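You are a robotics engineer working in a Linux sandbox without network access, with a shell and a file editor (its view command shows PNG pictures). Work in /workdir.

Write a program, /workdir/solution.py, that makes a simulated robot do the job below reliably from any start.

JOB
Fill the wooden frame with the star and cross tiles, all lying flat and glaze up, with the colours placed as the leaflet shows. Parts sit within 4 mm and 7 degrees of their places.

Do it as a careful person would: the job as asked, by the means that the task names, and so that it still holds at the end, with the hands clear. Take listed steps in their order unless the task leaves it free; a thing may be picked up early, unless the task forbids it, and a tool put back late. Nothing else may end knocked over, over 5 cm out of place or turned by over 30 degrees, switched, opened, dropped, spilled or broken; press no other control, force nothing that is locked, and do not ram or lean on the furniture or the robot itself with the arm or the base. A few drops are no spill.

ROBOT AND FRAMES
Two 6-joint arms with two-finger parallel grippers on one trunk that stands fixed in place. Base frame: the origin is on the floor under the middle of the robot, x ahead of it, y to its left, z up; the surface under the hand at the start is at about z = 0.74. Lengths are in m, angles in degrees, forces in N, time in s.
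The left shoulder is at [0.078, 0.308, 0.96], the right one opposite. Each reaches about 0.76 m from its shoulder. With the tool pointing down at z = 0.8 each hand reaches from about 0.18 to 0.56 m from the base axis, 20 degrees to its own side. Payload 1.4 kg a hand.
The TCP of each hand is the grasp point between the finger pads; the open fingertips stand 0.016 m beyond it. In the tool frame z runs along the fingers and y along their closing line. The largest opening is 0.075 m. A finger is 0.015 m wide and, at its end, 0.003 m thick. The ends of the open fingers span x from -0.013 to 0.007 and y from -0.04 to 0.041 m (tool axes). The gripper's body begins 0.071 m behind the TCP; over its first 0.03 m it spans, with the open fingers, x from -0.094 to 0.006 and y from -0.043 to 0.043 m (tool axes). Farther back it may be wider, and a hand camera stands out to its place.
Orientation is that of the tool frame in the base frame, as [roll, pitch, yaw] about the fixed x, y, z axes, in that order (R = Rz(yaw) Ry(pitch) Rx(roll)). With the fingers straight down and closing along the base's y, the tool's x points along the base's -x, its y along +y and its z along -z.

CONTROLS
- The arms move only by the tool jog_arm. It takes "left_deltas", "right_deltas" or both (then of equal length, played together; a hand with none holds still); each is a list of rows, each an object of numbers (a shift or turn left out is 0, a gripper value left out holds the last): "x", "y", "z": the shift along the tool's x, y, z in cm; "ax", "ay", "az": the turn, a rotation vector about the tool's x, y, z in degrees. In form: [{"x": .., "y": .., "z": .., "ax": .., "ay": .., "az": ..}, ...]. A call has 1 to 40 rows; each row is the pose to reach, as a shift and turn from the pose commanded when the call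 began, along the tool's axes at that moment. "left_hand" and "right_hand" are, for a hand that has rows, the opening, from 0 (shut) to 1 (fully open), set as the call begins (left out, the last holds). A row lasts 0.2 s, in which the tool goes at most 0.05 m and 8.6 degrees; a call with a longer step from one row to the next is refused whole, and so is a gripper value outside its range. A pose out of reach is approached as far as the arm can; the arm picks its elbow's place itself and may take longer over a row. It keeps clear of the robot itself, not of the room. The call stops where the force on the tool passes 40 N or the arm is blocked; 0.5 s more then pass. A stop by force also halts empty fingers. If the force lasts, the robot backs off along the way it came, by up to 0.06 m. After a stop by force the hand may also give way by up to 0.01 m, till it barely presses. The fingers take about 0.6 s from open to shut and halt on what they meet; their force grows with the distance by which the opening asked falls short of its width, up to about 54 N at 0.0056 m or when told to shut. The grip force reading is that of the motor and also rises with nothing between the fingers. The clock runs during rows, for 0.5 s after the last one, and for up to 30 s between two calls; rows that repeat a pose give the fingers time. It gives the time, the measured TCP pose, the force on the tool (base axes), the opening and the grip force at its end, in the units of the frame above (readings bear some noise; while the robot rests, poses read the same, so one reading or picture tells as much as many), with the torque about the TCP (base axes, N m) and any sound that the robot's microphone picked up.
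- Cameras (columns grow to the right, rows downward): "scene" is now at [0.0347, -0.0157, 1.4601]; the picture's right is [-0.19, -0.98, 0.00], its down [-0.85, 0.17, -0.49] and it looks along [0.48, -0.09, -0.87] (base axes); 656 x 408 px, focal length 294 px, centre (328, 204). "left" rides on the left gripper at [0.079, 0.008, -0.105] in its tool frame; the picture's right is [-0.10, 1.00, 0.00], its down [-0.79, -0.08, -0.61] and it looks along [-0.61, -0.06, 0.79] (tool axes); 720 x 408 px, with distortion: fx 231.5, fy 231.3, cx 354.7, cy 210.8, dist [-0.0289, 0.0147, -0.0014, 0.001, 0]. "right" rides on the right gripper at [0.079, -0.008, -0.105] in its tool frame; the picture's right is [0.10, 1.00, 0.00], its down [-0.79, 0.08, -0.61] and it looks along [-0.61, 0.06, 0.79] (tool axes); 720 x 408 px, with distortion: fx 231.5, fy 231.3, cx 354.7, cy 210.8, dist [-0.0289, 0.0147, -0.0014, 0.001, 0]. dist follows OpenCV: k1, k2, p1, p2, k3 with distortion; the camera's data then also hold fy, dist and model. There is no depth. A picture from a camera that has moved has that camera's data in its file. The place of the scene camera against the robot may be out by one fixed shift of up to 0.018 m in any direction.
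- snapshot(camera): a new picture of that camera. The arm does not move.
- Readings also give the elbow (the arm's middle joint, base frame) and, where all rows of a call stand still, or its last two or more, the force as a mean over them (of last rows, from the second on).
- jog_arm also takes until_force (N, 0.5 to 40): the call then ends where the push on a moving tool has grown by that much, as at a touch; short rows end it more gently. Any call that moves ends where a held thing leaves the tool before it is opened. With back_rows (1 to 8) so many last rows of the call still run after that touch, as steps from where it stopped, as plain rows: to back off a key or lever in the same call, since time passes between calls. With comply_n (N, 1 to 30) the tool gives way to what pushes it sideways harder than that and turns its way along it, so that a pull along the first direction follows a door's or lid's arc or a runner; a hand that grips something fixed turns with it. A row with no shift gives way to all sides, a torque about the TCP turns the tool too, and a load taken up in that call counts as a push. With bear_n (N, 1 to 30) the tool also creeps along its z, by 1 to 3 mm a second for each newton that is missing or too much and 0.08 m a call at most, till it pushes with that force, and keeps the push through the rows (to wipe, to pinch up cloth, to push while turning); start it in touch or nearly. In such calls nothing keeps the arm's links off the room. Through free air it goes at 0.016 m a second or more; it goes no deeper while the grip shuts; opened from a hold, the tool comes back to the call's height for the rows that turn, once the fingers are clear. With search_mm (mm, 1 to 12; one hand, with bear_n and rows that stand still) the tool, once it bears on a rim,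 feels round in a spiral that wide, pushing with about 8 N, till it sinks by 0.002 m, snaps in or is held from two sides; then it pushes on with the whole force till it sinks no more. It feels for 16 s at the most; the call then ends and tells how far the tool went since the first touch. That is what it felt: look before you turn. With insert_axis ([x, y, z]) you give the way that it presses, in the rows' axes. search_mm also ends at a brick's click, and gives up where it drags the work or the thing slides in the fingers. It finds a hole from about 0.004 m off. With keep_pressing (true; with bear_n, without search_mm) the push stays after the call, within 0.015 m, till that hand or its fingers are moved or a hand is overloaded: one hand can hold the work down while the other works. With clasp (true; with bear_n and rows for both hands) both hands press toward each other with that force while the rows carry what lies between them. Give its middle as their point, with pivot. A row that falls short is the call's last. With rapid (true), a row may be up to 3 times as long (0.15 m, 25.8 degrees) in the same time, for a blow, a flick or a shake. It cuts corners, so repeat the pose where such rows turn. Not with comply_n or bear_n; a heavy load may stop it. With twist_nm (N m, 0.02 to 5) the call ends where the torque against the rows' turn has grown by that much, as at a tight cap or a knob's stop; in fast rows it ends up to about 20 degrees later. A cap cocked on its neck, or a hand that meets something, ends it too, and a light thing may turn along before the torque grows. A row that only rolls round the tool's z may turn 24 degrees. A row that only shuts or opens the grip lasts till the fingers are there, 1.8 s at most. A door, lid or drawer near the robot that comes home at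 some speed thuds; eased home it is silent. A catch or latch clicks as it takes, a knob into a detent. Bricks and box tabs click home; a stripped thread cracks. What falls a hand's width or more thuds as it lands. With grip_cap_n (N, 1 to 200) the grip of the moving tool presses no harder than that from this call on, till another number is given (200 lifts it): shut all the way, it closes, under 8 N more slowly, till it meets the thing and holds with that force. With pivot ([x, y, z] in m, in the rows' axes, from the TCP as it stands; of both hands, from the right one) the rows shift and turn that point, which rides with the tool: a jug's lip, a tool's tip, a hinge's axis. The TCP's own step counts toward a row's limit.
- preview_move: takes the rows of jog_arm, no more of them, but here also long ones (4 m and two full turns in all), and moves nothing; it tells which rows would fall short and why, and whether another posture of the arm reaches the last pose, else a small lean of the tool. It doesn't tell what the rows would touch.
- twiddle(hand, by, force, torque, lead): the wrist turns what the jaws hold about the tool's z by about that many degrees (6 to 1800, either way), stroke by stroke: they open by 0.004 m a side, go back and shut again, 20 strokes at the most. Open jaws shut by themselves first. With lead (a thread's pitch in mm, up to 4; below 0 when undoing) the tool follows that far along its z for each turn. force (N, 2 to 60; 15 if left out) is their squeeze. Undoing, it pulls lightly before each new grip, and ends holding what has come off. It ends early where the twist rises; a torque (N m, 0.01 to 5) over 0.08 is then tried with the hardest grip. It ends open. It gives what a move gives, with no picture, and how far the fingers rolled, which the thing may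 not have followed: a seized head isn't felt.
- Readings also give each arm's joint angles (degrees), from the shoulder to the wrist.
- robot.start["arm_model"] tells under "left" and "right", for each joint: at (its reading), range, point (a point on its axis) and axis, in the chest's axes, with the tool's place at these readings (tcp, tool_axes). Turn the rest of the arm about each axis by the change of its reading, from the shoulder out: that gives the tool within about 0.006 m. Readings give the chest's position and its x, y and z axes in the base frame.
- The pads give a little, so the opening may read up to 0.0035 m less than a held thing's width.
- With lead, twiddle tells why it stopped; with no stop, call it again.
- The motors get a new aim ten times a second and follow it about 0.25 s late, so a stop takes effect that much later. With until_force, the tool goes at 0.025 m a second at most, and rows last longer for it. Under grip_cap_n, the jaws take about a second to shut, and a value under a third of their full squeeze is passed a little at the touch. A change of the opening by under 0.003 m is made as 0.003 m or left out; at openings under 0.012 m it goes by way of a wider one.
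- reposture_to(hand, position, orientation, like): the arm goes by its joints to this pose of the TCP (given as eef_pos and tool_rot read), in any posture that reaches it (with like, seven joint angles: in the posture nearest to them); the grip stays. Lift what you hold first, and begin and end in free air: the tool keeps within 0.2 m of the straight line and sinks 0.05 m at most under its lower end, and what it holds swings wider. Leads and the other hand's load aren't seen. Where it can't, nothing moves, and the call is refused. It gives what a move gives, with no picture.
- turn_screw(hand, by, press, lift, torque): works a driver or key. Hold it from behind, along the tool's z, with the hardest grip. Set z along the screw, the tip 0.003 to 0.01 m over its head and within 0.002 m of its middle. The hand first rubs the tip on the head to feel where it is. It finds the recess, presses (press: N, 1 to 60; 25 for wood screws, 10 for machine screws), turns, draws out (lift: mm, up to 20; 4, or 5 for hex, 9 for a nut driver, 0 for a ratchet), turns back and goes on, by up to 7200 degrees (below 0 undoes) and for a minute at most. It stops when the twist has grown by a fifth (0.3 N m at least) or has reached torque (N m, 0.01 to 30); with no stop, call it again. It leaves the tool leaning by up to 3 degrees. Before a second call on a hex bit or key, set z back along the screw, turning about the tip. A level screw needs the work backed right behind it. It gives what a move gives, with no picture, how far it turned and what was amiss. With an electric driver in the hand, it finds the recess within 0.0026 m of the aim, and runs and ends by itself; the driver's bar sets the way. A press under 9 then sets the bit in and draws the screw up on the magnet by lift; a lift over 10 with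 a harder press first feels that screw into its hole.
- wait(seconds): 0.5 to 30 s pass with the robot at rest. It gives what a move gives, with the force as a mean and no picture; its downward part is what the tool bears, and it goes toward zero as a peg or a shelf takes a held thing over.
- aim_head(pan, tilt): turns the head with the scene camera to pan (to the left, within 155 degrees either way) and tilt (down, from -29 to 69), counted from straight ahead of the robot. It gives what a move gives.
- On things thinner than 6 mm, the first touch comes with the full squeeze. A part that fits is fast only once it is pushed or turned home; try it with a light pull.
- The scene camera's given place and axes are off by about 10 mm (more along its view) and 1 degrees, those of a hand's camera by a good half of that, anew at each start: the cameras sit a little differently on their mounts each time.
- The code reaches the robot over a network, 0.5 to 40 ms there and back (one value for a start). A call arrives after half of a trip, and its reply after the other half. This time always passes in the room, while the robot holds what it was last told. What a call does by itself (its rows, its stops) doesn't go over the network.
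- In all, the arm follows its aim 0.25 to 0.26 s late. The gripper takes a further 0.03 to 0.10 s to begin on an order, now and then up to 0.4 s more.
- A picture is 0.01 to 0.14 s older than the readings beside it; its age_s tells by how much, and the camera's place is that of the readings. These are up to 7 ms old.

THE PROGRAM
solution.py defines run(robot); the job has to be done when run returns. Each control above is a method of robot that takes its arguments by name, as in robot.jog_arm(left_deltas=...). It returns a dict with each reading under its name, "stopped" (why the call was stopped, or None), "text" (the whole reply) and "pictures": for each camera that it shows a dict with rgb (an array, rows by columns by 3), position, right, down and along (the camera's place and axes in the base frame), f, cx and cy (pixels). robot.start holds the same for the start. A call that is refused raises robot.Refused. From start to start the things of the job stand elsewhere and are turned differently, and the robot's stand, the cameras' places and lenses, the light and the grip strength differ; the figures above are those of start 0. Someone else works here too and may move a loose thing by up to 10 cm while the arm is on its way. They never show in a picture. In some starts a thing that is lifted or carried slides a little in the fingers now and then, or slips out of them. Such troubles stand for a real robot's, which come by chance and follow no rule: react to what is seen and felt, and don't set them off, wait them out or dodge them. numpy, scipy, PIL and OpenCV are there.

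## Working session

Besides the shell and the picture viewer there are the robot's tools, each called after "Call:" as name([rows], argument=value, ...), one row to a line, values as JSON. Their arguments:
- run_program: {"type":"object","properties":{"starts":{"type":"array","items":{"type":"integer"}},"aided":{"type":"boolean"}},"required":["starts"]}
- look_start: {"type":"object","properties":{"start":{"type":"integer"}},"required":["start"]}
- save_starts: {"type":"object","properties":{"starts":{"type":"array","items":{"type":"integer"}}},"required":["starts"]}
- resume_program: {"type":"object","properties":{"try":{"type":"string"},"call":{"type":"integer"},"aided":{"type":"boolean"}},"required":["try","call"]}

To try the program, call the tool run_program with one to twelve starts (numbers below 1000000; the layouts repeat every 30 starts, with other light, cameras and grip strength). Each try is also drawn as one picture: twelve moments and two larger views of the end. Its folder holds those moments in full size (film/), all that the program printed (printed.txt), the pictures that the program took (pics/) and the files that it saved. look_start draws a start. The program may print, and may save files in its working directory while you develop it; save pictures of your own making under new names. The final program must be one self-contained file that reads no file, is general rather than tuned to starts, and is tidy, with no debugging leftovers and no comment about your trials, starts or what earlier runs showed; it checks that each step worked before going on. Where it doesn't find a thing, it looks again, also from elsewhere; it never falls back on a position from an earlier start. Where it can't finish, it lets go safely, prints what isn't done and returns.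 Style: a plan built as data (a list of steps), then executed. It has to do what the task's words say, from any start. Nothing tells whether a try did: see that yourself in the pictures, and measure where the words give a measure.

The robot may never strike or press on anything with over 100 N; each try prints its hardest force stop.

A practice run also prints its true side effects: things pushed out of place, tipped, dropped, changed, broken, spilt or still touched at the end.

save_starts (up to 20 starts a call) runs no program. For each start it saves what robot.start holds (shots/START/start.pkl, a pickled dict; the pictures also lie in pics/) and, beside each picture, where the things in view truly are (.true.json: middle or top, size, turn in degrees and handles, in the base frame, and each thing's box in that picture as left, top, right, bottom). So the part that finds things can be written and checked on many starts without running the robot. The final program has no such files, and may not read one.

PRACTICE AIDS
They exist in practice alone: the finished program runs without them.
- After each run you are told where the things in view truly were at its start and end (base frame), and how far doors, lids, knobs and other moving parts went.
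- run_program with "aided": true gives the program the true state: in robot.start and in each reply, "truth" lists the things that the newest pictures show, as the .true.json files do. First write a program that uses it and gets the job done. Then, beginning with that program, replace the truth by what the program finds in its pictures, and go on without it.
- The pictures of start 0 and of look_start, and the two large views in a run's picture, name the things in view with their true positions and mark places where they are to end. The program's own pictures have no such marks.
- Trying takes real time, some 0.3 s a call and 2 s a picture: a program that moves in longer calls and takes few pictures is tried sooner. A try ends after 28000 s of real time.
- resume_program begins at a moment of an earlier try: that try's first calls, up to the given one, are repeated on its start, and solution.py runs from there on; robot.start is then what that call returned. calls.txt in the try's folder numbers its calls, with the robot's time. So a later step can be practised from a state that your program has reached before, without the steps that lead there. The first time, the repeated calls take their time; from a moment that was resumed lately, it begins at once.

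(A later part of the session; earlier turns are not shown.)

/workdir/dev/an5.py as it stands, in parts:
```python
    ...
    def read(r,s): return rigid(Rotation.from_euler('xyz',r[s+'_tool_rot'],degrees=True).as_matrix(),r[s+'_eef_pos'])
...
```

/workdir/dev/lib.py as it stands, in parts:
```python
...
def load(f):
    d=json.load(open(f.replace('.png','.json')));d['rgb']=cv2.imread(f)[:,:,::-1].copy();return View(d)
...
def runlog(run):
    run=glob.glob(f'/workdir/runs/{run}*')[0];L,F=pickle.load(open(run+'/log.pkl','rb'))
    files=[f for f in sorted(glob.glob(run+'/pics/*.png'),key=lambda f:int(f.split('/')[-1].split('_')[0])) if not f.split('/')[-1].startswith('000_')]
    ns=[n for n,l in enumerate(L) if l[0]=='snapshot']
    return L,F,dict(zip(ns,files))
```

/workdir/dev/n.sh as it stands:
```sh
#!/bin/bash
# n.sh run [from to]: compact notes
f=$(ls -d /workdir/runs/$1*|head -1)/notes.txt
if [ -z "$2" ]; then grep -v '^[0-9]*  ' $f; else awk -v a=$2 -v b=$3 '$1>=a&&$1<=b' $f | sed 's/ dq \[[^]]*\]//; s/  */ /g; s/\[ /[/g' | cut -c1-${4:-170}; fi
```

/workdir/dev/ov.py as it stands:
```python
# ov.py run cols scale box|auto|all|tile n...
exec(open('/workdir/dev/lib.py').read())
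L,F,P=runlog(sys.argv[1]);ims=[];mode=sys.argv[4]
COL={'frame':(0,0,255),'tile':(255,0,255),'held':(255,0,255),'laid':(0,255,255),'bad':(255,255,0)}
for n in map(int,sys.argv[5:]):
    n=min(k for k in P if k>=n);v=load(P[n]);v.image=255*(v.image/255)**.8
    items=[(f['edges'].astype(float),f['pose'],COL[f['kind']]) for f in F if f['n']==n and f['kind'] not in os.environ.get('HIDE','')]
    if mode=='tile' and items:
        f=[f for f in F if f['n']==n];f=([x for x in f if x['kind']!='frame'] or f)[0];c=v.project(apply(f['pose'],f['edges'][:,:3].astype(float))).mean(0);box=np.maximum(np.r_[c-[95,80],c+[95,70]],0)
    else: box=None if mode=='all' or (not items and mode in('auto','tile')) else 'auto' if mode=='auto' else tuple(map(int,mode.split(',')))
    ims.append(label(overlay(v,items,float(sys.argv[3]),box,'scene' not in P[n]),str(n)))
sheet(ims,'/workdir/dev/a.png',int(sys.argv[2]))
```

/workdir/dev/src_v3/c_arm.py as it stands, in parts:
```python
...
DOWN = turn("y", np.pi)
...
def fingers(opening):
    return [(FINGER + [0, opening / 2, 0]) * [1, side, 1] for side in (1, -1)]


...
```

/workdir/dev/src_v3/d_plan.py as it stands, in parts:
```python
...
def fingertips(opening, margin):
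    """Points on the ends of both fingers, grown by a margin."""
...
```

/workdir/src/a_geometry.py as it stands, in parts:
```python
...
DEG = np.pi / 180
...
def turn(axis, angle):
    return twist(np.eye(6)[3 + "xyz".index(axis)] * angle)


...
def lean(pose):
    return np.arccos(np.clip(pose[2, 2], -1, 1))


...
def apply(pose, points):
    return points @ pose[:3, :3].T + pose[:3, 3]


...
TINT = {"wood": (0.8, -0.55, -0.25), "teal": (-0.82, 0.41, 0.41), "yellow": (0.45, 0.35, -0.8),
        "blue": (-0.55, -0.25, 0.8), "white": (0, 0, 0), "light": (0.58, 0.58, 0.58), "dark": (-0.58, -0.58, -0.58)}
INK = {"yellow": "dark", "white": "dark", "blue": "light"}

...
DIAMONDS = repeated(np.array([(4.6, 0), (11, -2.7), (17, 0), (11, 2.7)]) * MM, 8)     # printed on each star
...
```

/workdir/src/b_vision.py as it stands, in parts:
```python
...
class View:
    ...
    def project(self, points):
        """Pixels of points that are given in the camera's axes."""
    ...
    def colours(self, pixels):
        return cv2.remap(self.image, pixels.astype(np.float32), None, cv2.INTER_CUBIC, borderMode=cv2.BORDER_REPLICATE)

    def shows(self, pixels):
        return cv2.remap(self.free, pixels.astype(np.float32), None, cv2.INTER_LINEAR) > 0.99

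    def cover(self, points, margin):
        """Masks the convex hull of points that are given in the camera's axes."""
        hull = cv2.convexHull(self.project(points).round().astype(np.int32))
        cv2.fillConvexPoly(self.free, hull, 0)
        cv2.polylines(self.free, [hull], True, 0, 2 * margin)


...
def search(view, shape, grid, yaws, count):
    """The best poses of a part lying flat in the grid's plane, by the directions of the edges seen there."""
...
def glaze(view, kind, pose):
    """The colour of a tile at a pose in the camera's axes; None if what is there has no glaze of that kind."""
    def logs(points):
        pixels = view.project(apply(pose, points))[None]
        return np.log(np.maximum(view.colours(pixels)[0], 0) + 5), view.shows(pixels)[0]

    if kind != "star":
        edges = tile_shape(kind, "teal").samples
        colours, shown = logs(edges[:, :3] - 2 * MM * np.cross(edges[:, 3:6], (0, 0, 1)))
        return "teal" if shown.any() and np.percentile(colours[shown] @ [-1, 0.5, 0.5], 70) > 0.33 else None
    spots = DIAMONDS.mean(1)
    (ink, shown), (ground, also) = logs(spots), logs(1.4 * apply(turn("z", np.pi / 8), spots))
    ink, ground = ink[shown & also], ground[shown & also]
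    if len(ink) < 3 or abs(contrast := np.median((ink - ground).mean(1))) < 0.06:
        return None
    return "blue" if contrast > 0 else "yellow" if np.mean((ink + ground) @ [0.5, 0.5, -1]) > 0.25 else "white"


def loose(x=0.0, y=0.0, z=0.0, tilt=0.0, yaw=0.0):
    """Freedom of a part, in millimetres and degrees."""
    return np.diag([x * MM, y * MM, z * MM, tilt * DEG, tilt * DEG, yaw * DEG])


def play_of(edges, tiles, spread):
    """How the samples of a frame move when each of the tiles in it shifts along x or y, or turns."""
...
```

View /workdir/dev/a.png

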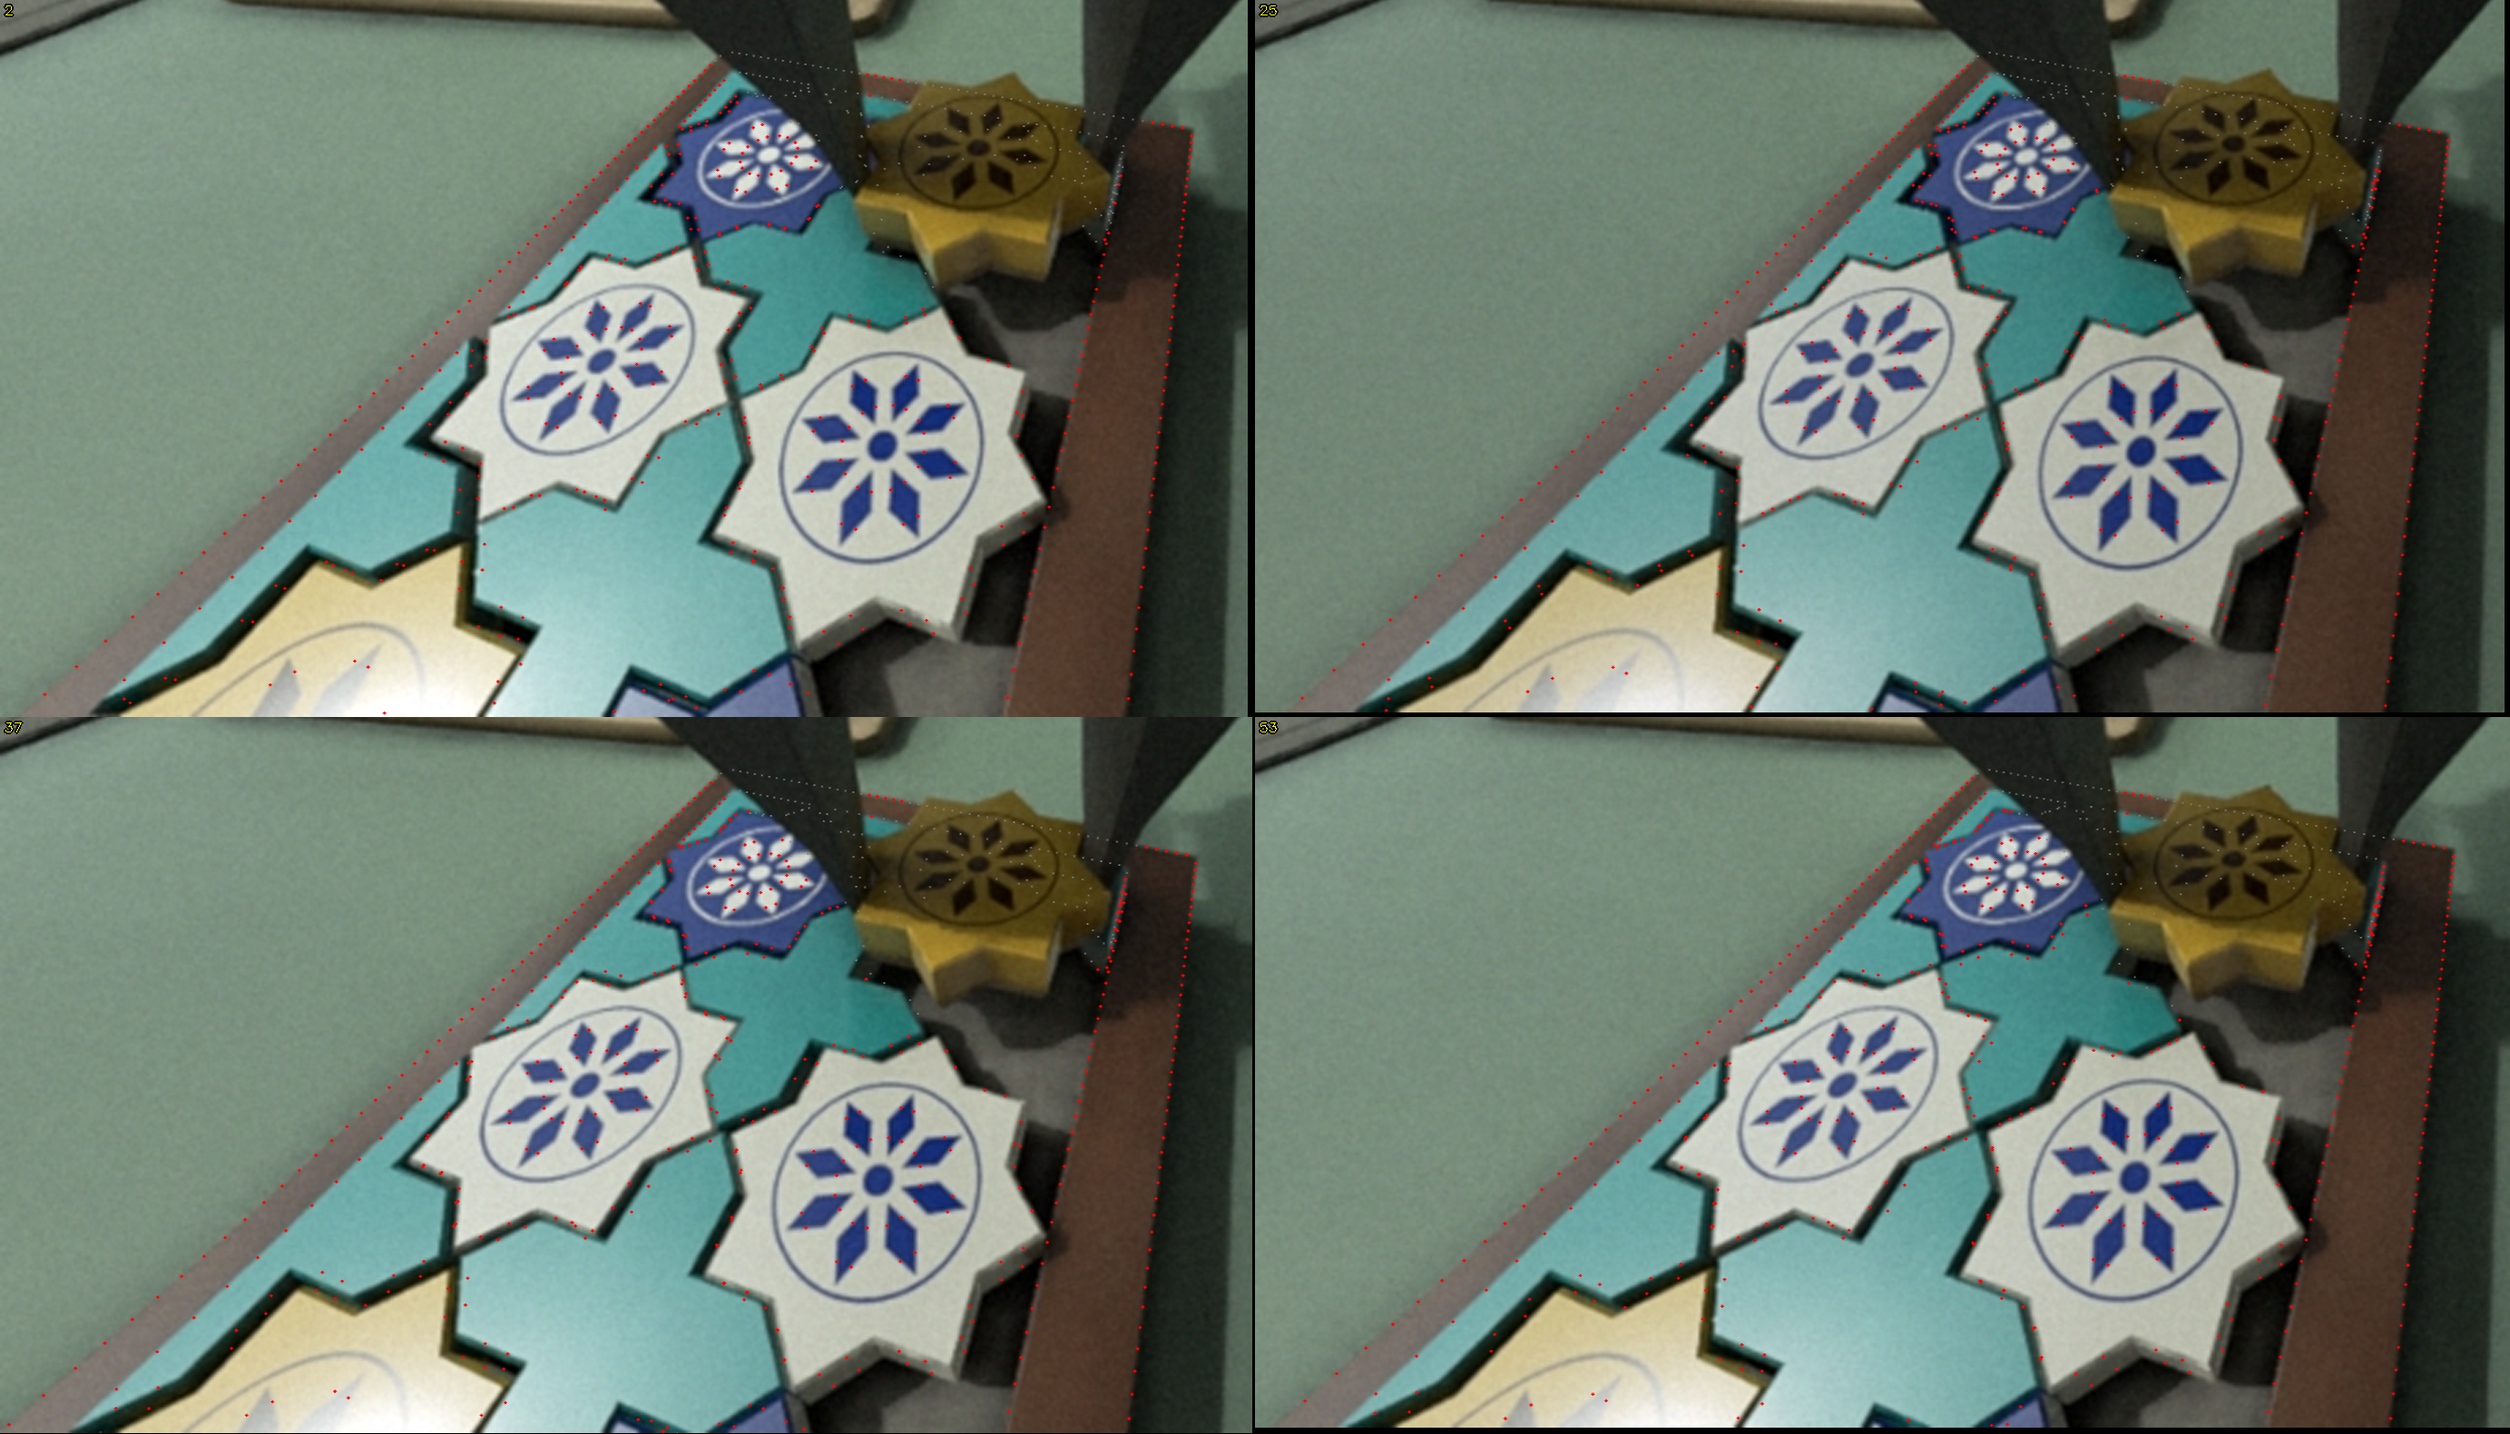

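```bash
cd /workdir; for r in "178 188" "240 250" "276 286" "315 327" "361 373"; do dev/n.sh 020 $r | grep -v held | sed 's/frame ([^)]*)//; s/bias.*//; s/seen [0-9.]*//' | cut -c1-120; echo; done
```

```text
178  sc 0.68  OFF [-1.0 0.1 5.5 1.4 0.5 -0.2] miss 1.3
179 move l 3 want [0.5 0.2 0.0 -0.4 1.0 0.2] err [-0.1 -0.2 -0.1 0.5 -0.1 -0.1] rtz [-0.8 -0.3 2.1] 
180  sc 0.70  OFF [-0.7 0.4 5.8 0.7 1.1 0.2] miss 1.3
181 move l 3 want [0.0 0.3 0.0 -0.4 0.1 0.2] err [-0.0 -0.3 -0.1 0.5 0.1 0.2] rtz [-1.2 -0.4 2.2] 
182  sc 0.69  OFF [-0.9 0.6 5.9 0.5 1.1 -0.3] miss 1.5
183 move l 3 want [0.0 0.3 0.0 -0.5 -0.1 -0.3] err [-0.1 -0.3 -0.0 0.4 -0.2 -0.2] rtz [-1.0 0.2 2.0] 
184  sc 0.69  OFF [-0.7 0.3 5.8 0.7 1.1 0.1] miss 1.1
185 move l 8 want [0.0 0.0 0.0 0.0 0.0 0.0] err [-0.0 0.0 -0.1 -0.0 0.2 -0.2] rtz [0.9 -0.9 0.3] 
188  sc 0.65  
188 MEASURE star (32 64 0.0 0.0) [-1.8 0.4 -0.1 0.3 0.1 0.5] sc 0.80 0.59 askew [-4.1 1.7 5.2 5.7 -0.4 1.8]
188 ROUTE 0.5
188 PICK left star white (476 240 761.6 3.9) tilt 5 w 55 op 75 cost 0.1 q [-9 49 83 43 91 10]

240  sc 0.63  OFF [-0.9 2.5 10.0 0.8 -0.5 -0.2] miss 2.9
241 move l 3 want [0.0 0.2 0.0 -0.7 -0.2 -0.2] err [-0.0 -0.2 0.1 0.6 0.1 0.0] rtz [-2.7 -0.6 1.2] 
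242  sc 0.63  OFF [-0.9 2.6 10.0 0.8 -0.5 0.0] miss 2.9
243 move l 3 want [0.0 0.2 0.0 -0.7 -0.2 0.0] err [-0.0 -0.2 0.1 0.6 0.1 0.0] rtz [-2.8 -0.6 1.2] 
244  sc 0.63  OFF [-0.9 2.6 10.1 0.7 -0.6 0.1] miss 3.0
245 move l 3 want [0.0 0.2 0.0 -0.7 -0.2 0.1] err [-0.0 -0.1 -0.0 0.8 0.1 -0.2] rtz [-2.7 -0.5 1.3] 
246  sc 0.63  OFF [-1.0 2.7 10.2 0.5 -0.6 0.2] miss 3.1
247 move l 8 want [0.0 0.0 0.0 0.0 0.0 0.0] err [-0.2 -0.1 0.1 -0.3 0.3 -0.1] rtz [1.3 -2.5 0.8] 
250  sc 0.64  
250 MEASURE star (32 -64 0.0 0.0) [-3.3 0.8 -0.1 0.1 0.1 -2.8] sc 0.58 0.52 askew [-7.7 3.1 7.5 -0.1 -8.3 -1.6]
250 ROUTE 1.7
250 PICK right half teal (460 -404 757.2 174.9) tilt 0 w 31 op 51 cost 1.2 q [-9 41 100 39 90 -94]

276  sc 0.67  OFF [0.9 2.3 7.8 0.0 0.8 0.1] miss 2.5
277 move r 3 want [-0.5 0.0 0.0 -0.3 -0.2 -0.4] err [0.2 0.0 -0.1 0.3 0.1 0.3] rtz [-0.8 1.4 0.3] 
278  sc 0.67  OFF [1.0 2.3 7.8 0.0 0.5 0.3] miss 2.6
279 move r 3 want [0.0 0.0 0.0 -0.2 0.7 0.3] err [0.0 0.1 -0.1 0.2 -0.4 -0.1] rtz [-0.7 1.4 0.2] 
280  sc 0.67  OFF [1.0 2.4 7.8 0.0 0.4 -0.1] miss 2.5
281 move r 3 want [0.0 0.0 0.0 -0.2 0.7 -0.1] err [-0.1 0.0 -0.1 0.3 -0.4 -0.4] rtz [-0.9 0.6 0.4] 
282  sc 0.66  OFF [0.5 1.6 7.6 -0.1 0.3 0.4] miss 1.8
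283 move r 8 want [0.0 0.0 0.0 0.0 0.0 0.0] err [-0.1 -0.1 0.1 0.4 0.4 -0.2] rtz [-1.9 -1.7 0.4] 
286  sc 0.66  
286 MEASURE half (0 -96 0.0 90.0) [0.9 1.1 -0.1 0.1 0.0 -1.7] sc 0.69 0.68 askew [1.1 4.0 2.6 -8.0 2.4 -2.5]
286 ROUTE 0.5
286 PICK right cross teal (380 -231 758.6 4.4) tilt 5 w 45 op 65 cost 0.2 q [15 32 115 29 87 -34]

315  sc 0.61  OFF [-0.6 2.6 21.0 -0.8 -0.0 -0.0] miss 2.5
316 move r 3 want [0.0 2.2 0.0 -1.6 -0.1 0.0] err [0.1 -0.2 0.1 -0.0 -0.1 0.0] rtz [-0.0 1.2 1.1] 
317  sc 0.62  OFF [0.5 2.4 7.8 -0.2 0.5 -0.0] miss 2.4
318 move r 3 want [0.0 0.0 0.0 -0.2 0.6 -0.2] err [0.0 -0.1 -0.1 -0.3 -0.1 0.2] rtz [2.0 0.7 1.2] 
319  sc 0.61  OFF [2.4 0.2 8.2 -0.7 0.2 -0.1] miss 2.4
320 move r 3 want [0.0 0.0 0.0 0.4 0.3 -0.2] err [-0.0 -0.0 0.1 -0.4 -0.4 0.0] rtz [1.3 1.0 0.3] 
321  sc 0.61  OFF [2.3 0.2 8.1 -0.8 0.2 -0.1] miss 2.3
322 move r 3 want [0.0 0.0 0.0 0.4 0.3 -0.2] err [-0.0 -0.1 0.1 -0.1 -0.1 -0.3] rtz [0.1 -0.3 0.1] 
323  sc 0.61  OFF [0.4 0.1 7.9 -0.9 0.6 0.5] miss 0.5
324 move r 8 want [0.0 0.0 0.0 0.0 0.0 0.0] err [-0.0 -0.0 0.0 -0.0 0.1 -0.0] rtz [0.1 -0.6 0.1] 
327  sc 0.63  
327 MEASURE cross (0 32 0.0 0.0) [-1.3 -2.4 2.1 -1.4 1.8 0.8] sc 0.58 0.65 askew [-1.3 -2.4 2.1 -1.4 1.8 0.8]
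327 ROUTE 1.4
327 PICK left cross teal (582 274 760.6 15.8) tilt 15 w 45 op 65 cost 0.6 q [-3 64 54 48 97 26]

361  sc 0.59  OFF [1.5 -2.4 17.9 -0.6 -1.3 0.1] miss 3.2
362 move l 3 want [0.0 -0.4 0.0 1.4 0.3 0.0] err [0.1 -0.3 0.1 -0.8 0.3 -0.1] rtz [3.7 -0.6 1.8] 
363  sc 0.60  OFF [-0.6 -2.7 21.4 -0.6 -0.7 0.4] miss 3.0
364 move l 3 want [0.0 0.0 0.0 0.8 -0.2 0.4] err [-0.1 -0.0 -0.0 0.2 -0.1 -0.2] rtz [-0.8 -0.3 0.2] 
365  sc 0.60  OFF [-3.5 -0.2 21.3 0.2 -0.3 -0.0] miss 3.4
366 move l 3 want [0.0 1.4 0.0 -0.9 -0.8 0.1] err [-0.0 0.0 -0.0 -0.1 0.2 0.3] rtz [0.8 -0.5 0.1] 
367  sc 0.57  OFF [-1.5 0.9 12.3 0.8 -1.2 -0.3] miss 1.8
368 move l 3 want [0.6 0.0 0.0 -0.4 1.4 -0.1] err [-0.2 -0.0 0.0 0.3 -0.5 -0.1] rtz [-1.3 -0.0 0.0] 
369  sc 0.57  OFF [-1.4 0.8 12.2 0.6 -1.2 -0.2] miss 1.5
370 move l 8 want [0.0 0.0 0.0 0.0 0.0 0.0] err [-0.0 -0.0 -0.1 0.0 0.4 -0.2] rtz [0.8 -1.7 0.5] 
373  sc 0.57  
373 MEASURE cross (0 -32 0.0 0.0) [-0.2 -0.5 0.1 -0.2 0.0 -2.7] sc 0.54 0.57 askew [-4.6 4.1 8.6 2.4 -0.5 0.6]
373 ROUTE 0.4
373 PICK left star blue (404 429 759.8 16.7) tilt 5 w 55 op 75 cost 0.1 q [22 39 102 34 89 -17]
```

```bash
cd /workdir; cat > dev/an14.py <<'E'
# finger depth by the model against the height at release
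exec(open('/workdir/dev/lib.py').read())
L,F,P=runlog(sys.argv[1]);i=0
for k,f in enumerate(F):
    if f['kind']!='laid': continue
    h=[x for x in F if x['kind']=='held' and x['n']<f['n']][-1];fr=[x for x in F if x['kind']=='frame' and x['n']==h['n']][0]
    held=h['cam']@h['pose'];tips=apply(inv(held),fingertips(round(h['op'],3),0));inframe=inv(fr['pose'])@h['pose']
    box=apply(inv(held),np.array([(x,y*(h['op']/2+.002),.016) for x in(-.013,.007) for y in (1,-1)]))
    tp=apply(inv(fr['pose'])@inv(h['cam']),fingertips(round(h['op'],3),0))
    print(h['n'],h['side'][0],h['tile'][0],'op %.1f depth %.1f box depth %.1f height %.1f tips over tops %.1f tilt %.0f'%(h['op']*1e3,-tips[:,2].min()*1e3,-box[:,2].min()*1e3,inframe[2,3]*1e3,tp[:,2].min()*1e3,lean(inv(held)@DOWN)/DEG),'zerr',[l for l in open(glob.glob(f'/workdir/runs/{sys.argv[1]}*/notes.txt')[0]) if l.startswith('%d '%(h['n']-1))][0].split('rtz')[-1].split('bias')[0])
E
python3 dev/an14.py 020
```

```text
93 r half op 29.6 depth 8.9 box depth 10.9 height 2.5 tips over tops -6.2 tilt 5 zerr  [ 1.0 -0.2  1.4] 
119 r half op 29.6 depth 7.6 box depth 9.1 height 1.2 tips over tops -6.1 tilt 3 zerr  [ 0.2 -0.1  0.5] 
152 r half op 29.6 depth 10.3 box depth 12.0 height 2.7 tips over tops -7.1 tilt 5 zerr  [-0.1  1.0  1.4] 
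184 l star op 53.2 depth 3.5 box depth 5.7 height 5.8 tips over tops 2.1 tilt 5 zerr  [-1.0  0.2  2.0] 
213 l star op 53.8 depth 7.3 box depth 9.7 height 9.3 tips over tops 2.3 tilt 6 zerr  [-2.8 -0.6  1.2] 
246 l star op 54.0 depth 7.8 box depth 10.4 height 10.2 tips over tops 2.7 tilt 10 zerr  [-2.7 -0.5  1.3] 
282 r half op 30.0 depth 6.1 box depth 7.2 height 7.6 tips over tops 1.3 tilt 2 zerr  [-0.9  0.6  0.4] 
323 r cross op 43.2 depth 5.2 box depth 7.8 height 7.9 tips over tops 2.2 tilt 19 zerr  [ 0.1 -0.3  0.1] 
369 l cross op 43.2 depth 10.0 box depth 12.5 height 12.2 tips over tops 2.7 tilt 14 zerr  [-1.3 -0.0  0.0] 
398 l star op 54.0 depth 5.9 box depth 8.1 height 8.8 tips over tops 2.9 tilt 6 zerr  [ 0.5 -1.5  2.3] 
445 l star op 54.4 depth 7.2 box depth 9.2 height 8.7 tips over tops 1.2 tilt 5 zerr  [-1.8 -1.9  1.4] 
517 l star op 53.6 depth 8.0 box depth 10.5 height 10.1 tips over tops 2.3 tilt 10 zerr  [-2.0  0.9  0.3] 
547 r half op 29.6 depth 11.2 box depth 12.6 height 13.5 tips over tops 2.5 tilt 3 zerr  [-0.9  0.1  1.1] 
574 r half op 29.6 depth 7.1 box depth 8.9 height 8.9 tips over tops 2.0 tilt 4 zerr  [-0.0  0.8  0.4] 
```

```bash
cd /workdir; python3 - <<'E'
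import re
L=open('runs/020_start1/notes.txt').read().split('\n')
out=[];lt=None;hs=[]
for l in L:
    if ' PICK' in l:
        if hs: print(name,'|',lt,'| first',hs[0],'| last',hs[-1])
        hs=[];name=' '.join(l.split()[:4])
    if '  tile' in l: lt=re.sub(r'\s+',' ',l.split('OFF')[1])+' '+re.search(r'sc \S+',l).group(0)
    if '  held' in l: hs.append(re.sub(r'\s+',' ',l.split('held')[1].split('seen')[0]))
print(name,'|',lt,'| first',hs[0],'| last',hs[-1])
E
```

```text
69 PICK right half |  [-0.4 -0.2 -1.3 0.6 0.4 -0.1] sc 0.64 | first  [ 0.7 0.3 1.6 -0.5 -0.7 0.9] sc 0.71  | last  [ 0.1 1.1 1.5 -0.5 -2.4 0.4] sc 0.73 
97 PICK right half |  [-1.2 0.4 -0.4 0.9 1.3 -0.2] sc 0.81 | first  [-0.0 0.0 0.4 -1.4 -1.1 -1.3] sc 0.80  | last  [ 0.1 0.0 0.5 -2.3 -1.5 0.2] sc 0.73 
123 PICK right half |  [-0.1 1.3 0.0 1.1 0.7 -0.1] sc 0.68 | first  [-0.6 -1.2 -0.2 -1.7 -1.3 -0.2] sc 0.73  | last  [-0.9 -3.8 2.1 1.4 -3.3 -0.3] sc 0.60 
156 PICK left star |  [ 0.4 -0.7 1.1 1.2 -0.4 0.4] sc 0.73 | first  [ 1.7 -0.6 -2.5 -1.3 0.8 0.3] sc 0.67  | last  [ 1.9 -0.6 -2.8 -0.3 0.6 0.3] sc 0.74 
188 PICK left star |  [ 1.1 0.2 -0.4 -1.0 -0.1 -0.1] sc 0.78 | first  [ 0.1 -0.1 -0.0 0.7 -0.1 -0.2] sc 0.79  | last  [-0.4 0.0 0.9 1.5 0.7 0.0] sc 0.80 
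217 PICK left star |  [-0.6 1.3 0.1 -0.2 1.2 0.2] sc 0.67 | first  [ 0.4 -1.4 0.4 0.6 -0.8 -0.6] sc 0.72  | last  [ 0.1 -0.6 1.2 0.4 -1.1 -0.0] sc 0.62 
250 PICK right half |  [-0.1 -0.4 1.4 -1.2 0.8 0.1] sc 0.74 | first  [ 0.3 0.9 -1.3 1.3 -1.0 0.1] sc 0.75  | last  [ 0.2 1.1 -1.0 1.0 -2.1 0.4] sc 0.60 
292 PICK right cross |  [-0.6 -1.2 0.7 0.3 -0.1 -0.1] sc 0.71 | first  [ 0.6 0.4 -1.3 -0.4 0.2 -0.6] sc 0.69  | last  [-0.1 0.9 -0.8 -0.4 -0.4 -0.7] sc 0.66 
327 PICK left cross |  [ 0.4 0.6 -0.4 0.3 0.1 0.0] sc 0.66 | first  [-0.3 -0.1 0.6 -0.2 -0.1 0.6] sc 0.61  | last  [-2.5 2.2 3.1 0.5 -2.7 1.9] sc 0.51 
373 PICK left star |  [-0.5 -0.0 0.1 0.1 -0.0 0.3] sc 0.62 | first  [ 2.2 0.9 -0.8 -0.0 0.2 -0.5] sc 0.66  | last  [ 2.0 0.7 -0.3 0.1 0.8 0.0] sc 0.56 
402 PICK left star |  [-1.6 0.3 -0.4 -0.9 0.5 0.1] sc 0.78 | first  [ 1.4 0.3 0.6 1.3 -0.1 0.0] sc 0.79  | last  [ 1.1 0.3 1.0 -0.1 -0.5 -0.7] sc 0.82 
472 PICK left star |  [ 1.0 0.1 -1.3 0.2 0.1 -0.1] sc 0.70 | first  [ 0.9 0.4 1.0 0.1 -0.3 0.7] sc 0.74  | last  [ 0.2 0.1 1.4 -1.2 -0.2 -0.7] sc 0.72 
521 PICK right half |  [ 0.2 -0.0 -1.4 -0.3 -0.2 0.4] sc 0.73 | first  [-0.7 0.4 1.1 1.0 -0.2 -0.3] sc 0.61  | last  [-0.5 -2.8 3.6 2.7 -2.0 0.2] sc 0.57 
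551 PICK right half |  [ 0.5 -0.6 -0.6 -0.1 -0.1 0.1] sc 0.76 | first  [-0.5 0.3 0.8 0.3 -0.0 0.1] sc 0.71  | last  [-0.5 0.1 0.8 0.9 -0.3 -0.3] sc 0.71 
```

```bash
cd /workdir; rm -f dev/a.png; HIDE=frame,bad,laid python3 dev/ov.py 020 3 4.2 295,165,425,275 133 136 152 340 343 369 530 533 547
```

```text
(no output)
```

View /workdir/dev/a.png

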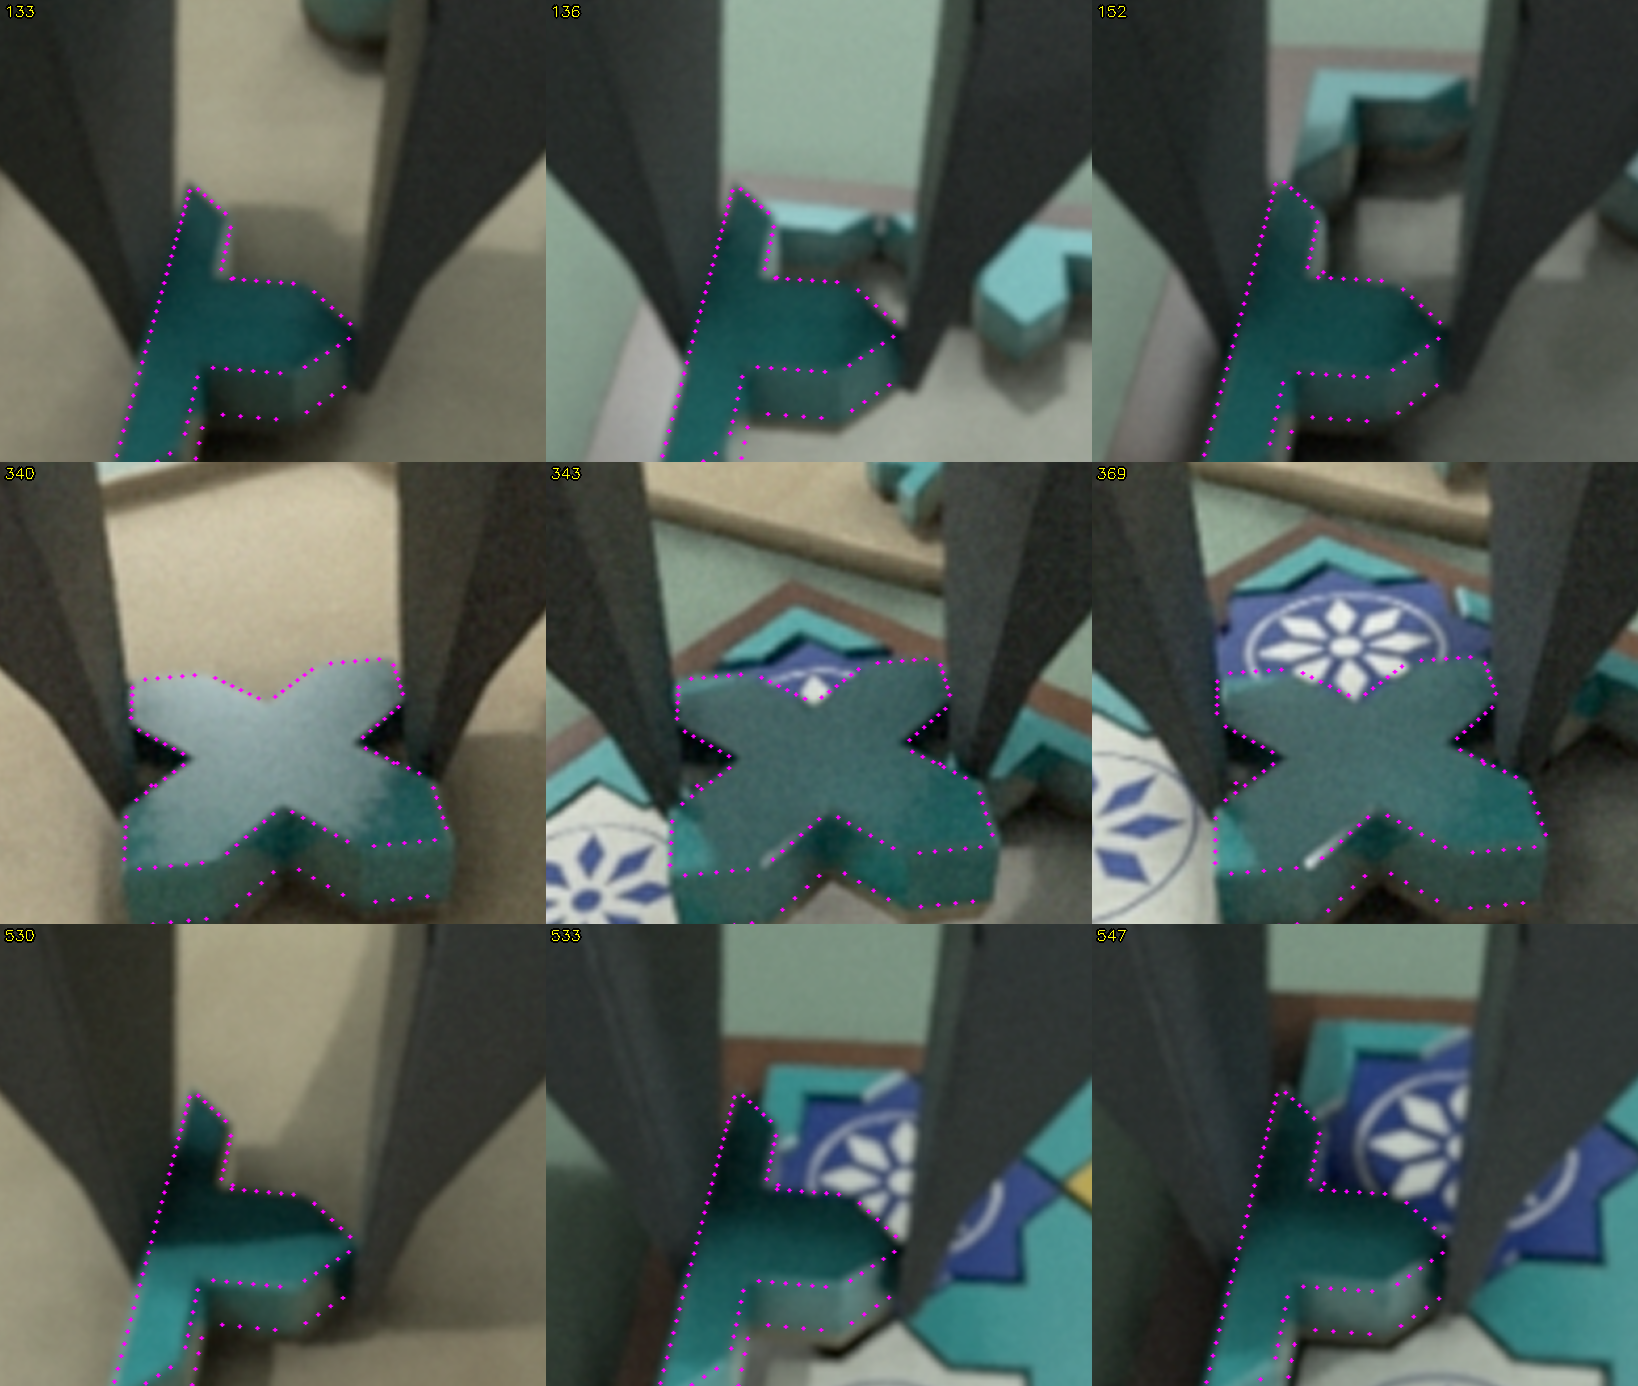

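```bash
cd /workdir; python3 - <<'E'
p='src/a_geometry.py';s=open(p).read()
s=s.replace('''"blue": (-0.55, -0.25, 0.8), "white": (0, 0, 0), "light": (0.58, 0.58, 0.58), "dark": (-0.58, -0.58, -0.58)}
INK = {"yellow": "dark", "white": "dark", "blue": "light"}''','''"blue": (-0.55, -0.25, 0.8), "white": (0, 0, 0), "unclear": (0, 0, 0),
        "light": (0.58, 0.58, 0.58), "dark": (-0.58, -0.58, -0.58)}
INK = {"yellow": "dark", "white": "dark", "blue": "light", "unclear": "unclear"}''')
open(p,'w').write(s)

p='src/b_vision.py';s=open(p).read()
old=s[s.index('    ink, ground = ink[shown & also]'):s.index('def loose')]
new='''    ink, ground = ink[shown & also], ground[shown & also]
    if len(ink) < 3:
        return None
    contrast, warmth = np.median((ink - ground).mean(1)), np.mean((ink + ground) @ [0.5, 0.5, -1])
    if contrast > 0.1 and warmth < 0.1:
        return "blue"
    if contrast < -0.1 and not -0.15 < warmth < 0.5:
        return "yellow" if warmth > 0 else "white"
    return "unclear"


'''
s=s.replace(old,new)
open(p,'w').write(s)
E
cat > dev/t17.py <<'E'
# glaze features of stars seen in logged fits
exec(open('/workdir/dev/lib.py').read())
R={}
for run in sys.argv[1:]:
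    L,F,P=runlog(run)
    for f in F:
        if f['kind'] in('tile','held') and f['tile'][0]=='star': items=[(f['tile'][1],f['pose'])]
        elif f['kind']=='frame' and 'laid' in f and f['n']%3==0: items=[(c,f['pose']@p) for k,c,p in f['laid'] if k=='star']
        else: continue
        if not items or f['n'] not in P: continue
        v=load(P[f['n']])
        for finger in fingers(f['op']):
            for part in (finger[:2],finger[1:]): v.cover(apply(inv(f['cam']),part.reshape(-1,3)),2)
        if f['kind']=='frame' and f['op']<.07: continue
        for c,pose in items:
            def logs(points):
                px=v.project(apply(pose,points))[None];return np.log(np.maximum(v.colours(px)[0],0)+5),v.shows(px)[0]
            sp=DIAMONDS.mean(1);(ink,a),(gr,b)=logs(sp),logs(1.4*apply(turn('z',np.pi/8),sp));ok=a&b
            if ok.sum()<6: continue
            R.setdefault(c,[]).append((np.median((ink-gr)[ok].mean(1)),np.mean((ink+gr)[ok]@[.5,.5,-1])))
for c,x in R.items(): print(c,len(x),'contrast',np.percentile(np.array(x)[:,0],[0,3,10,50,90,97,100]),'warmth',np.percentile(np.array(x)[:,1],[0,3,10,50,90,97,100]))
E
python3 dev/t17.py 020; python3 dev/t17.py 014
```

```text
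yellow 35 contrast [-1.4  -1.37 -1.15 -1.01 -0.87 -0.83 -0.78] warmth [0.86 1.11 1.16 1.58 1.72 1.96 1.98]
white 33 contrast [-1.38 -1.33 -1.29 -1.14 -1.04 -0.87 -0.44] warmth [-1.2  -1.17 -1.09 -1.   -0.88 -0.41 -0.27]
blue 25 contrast [0.39 0.43 0.46 0.74 1.12 1.27 1.42] warmth [-0.88 -0.85 -0.79 -0.36 -0.29 -0.27 -0.27]
yellow 12 contrast [-1.51 -1.5  -1.48 -1.19 -1.09 -1.08 -1.08] warmth [1.16 1.17 1.2  1.53 2.09 2.14 2.16]
white 28 contrast [-1.39 -1.37 -1.36 -1.21 -1.15 -1.15 -1.13] warmth [-1.07 -1.04 -0.97 -0.93 -0.88 -0.84 -0.77]
```

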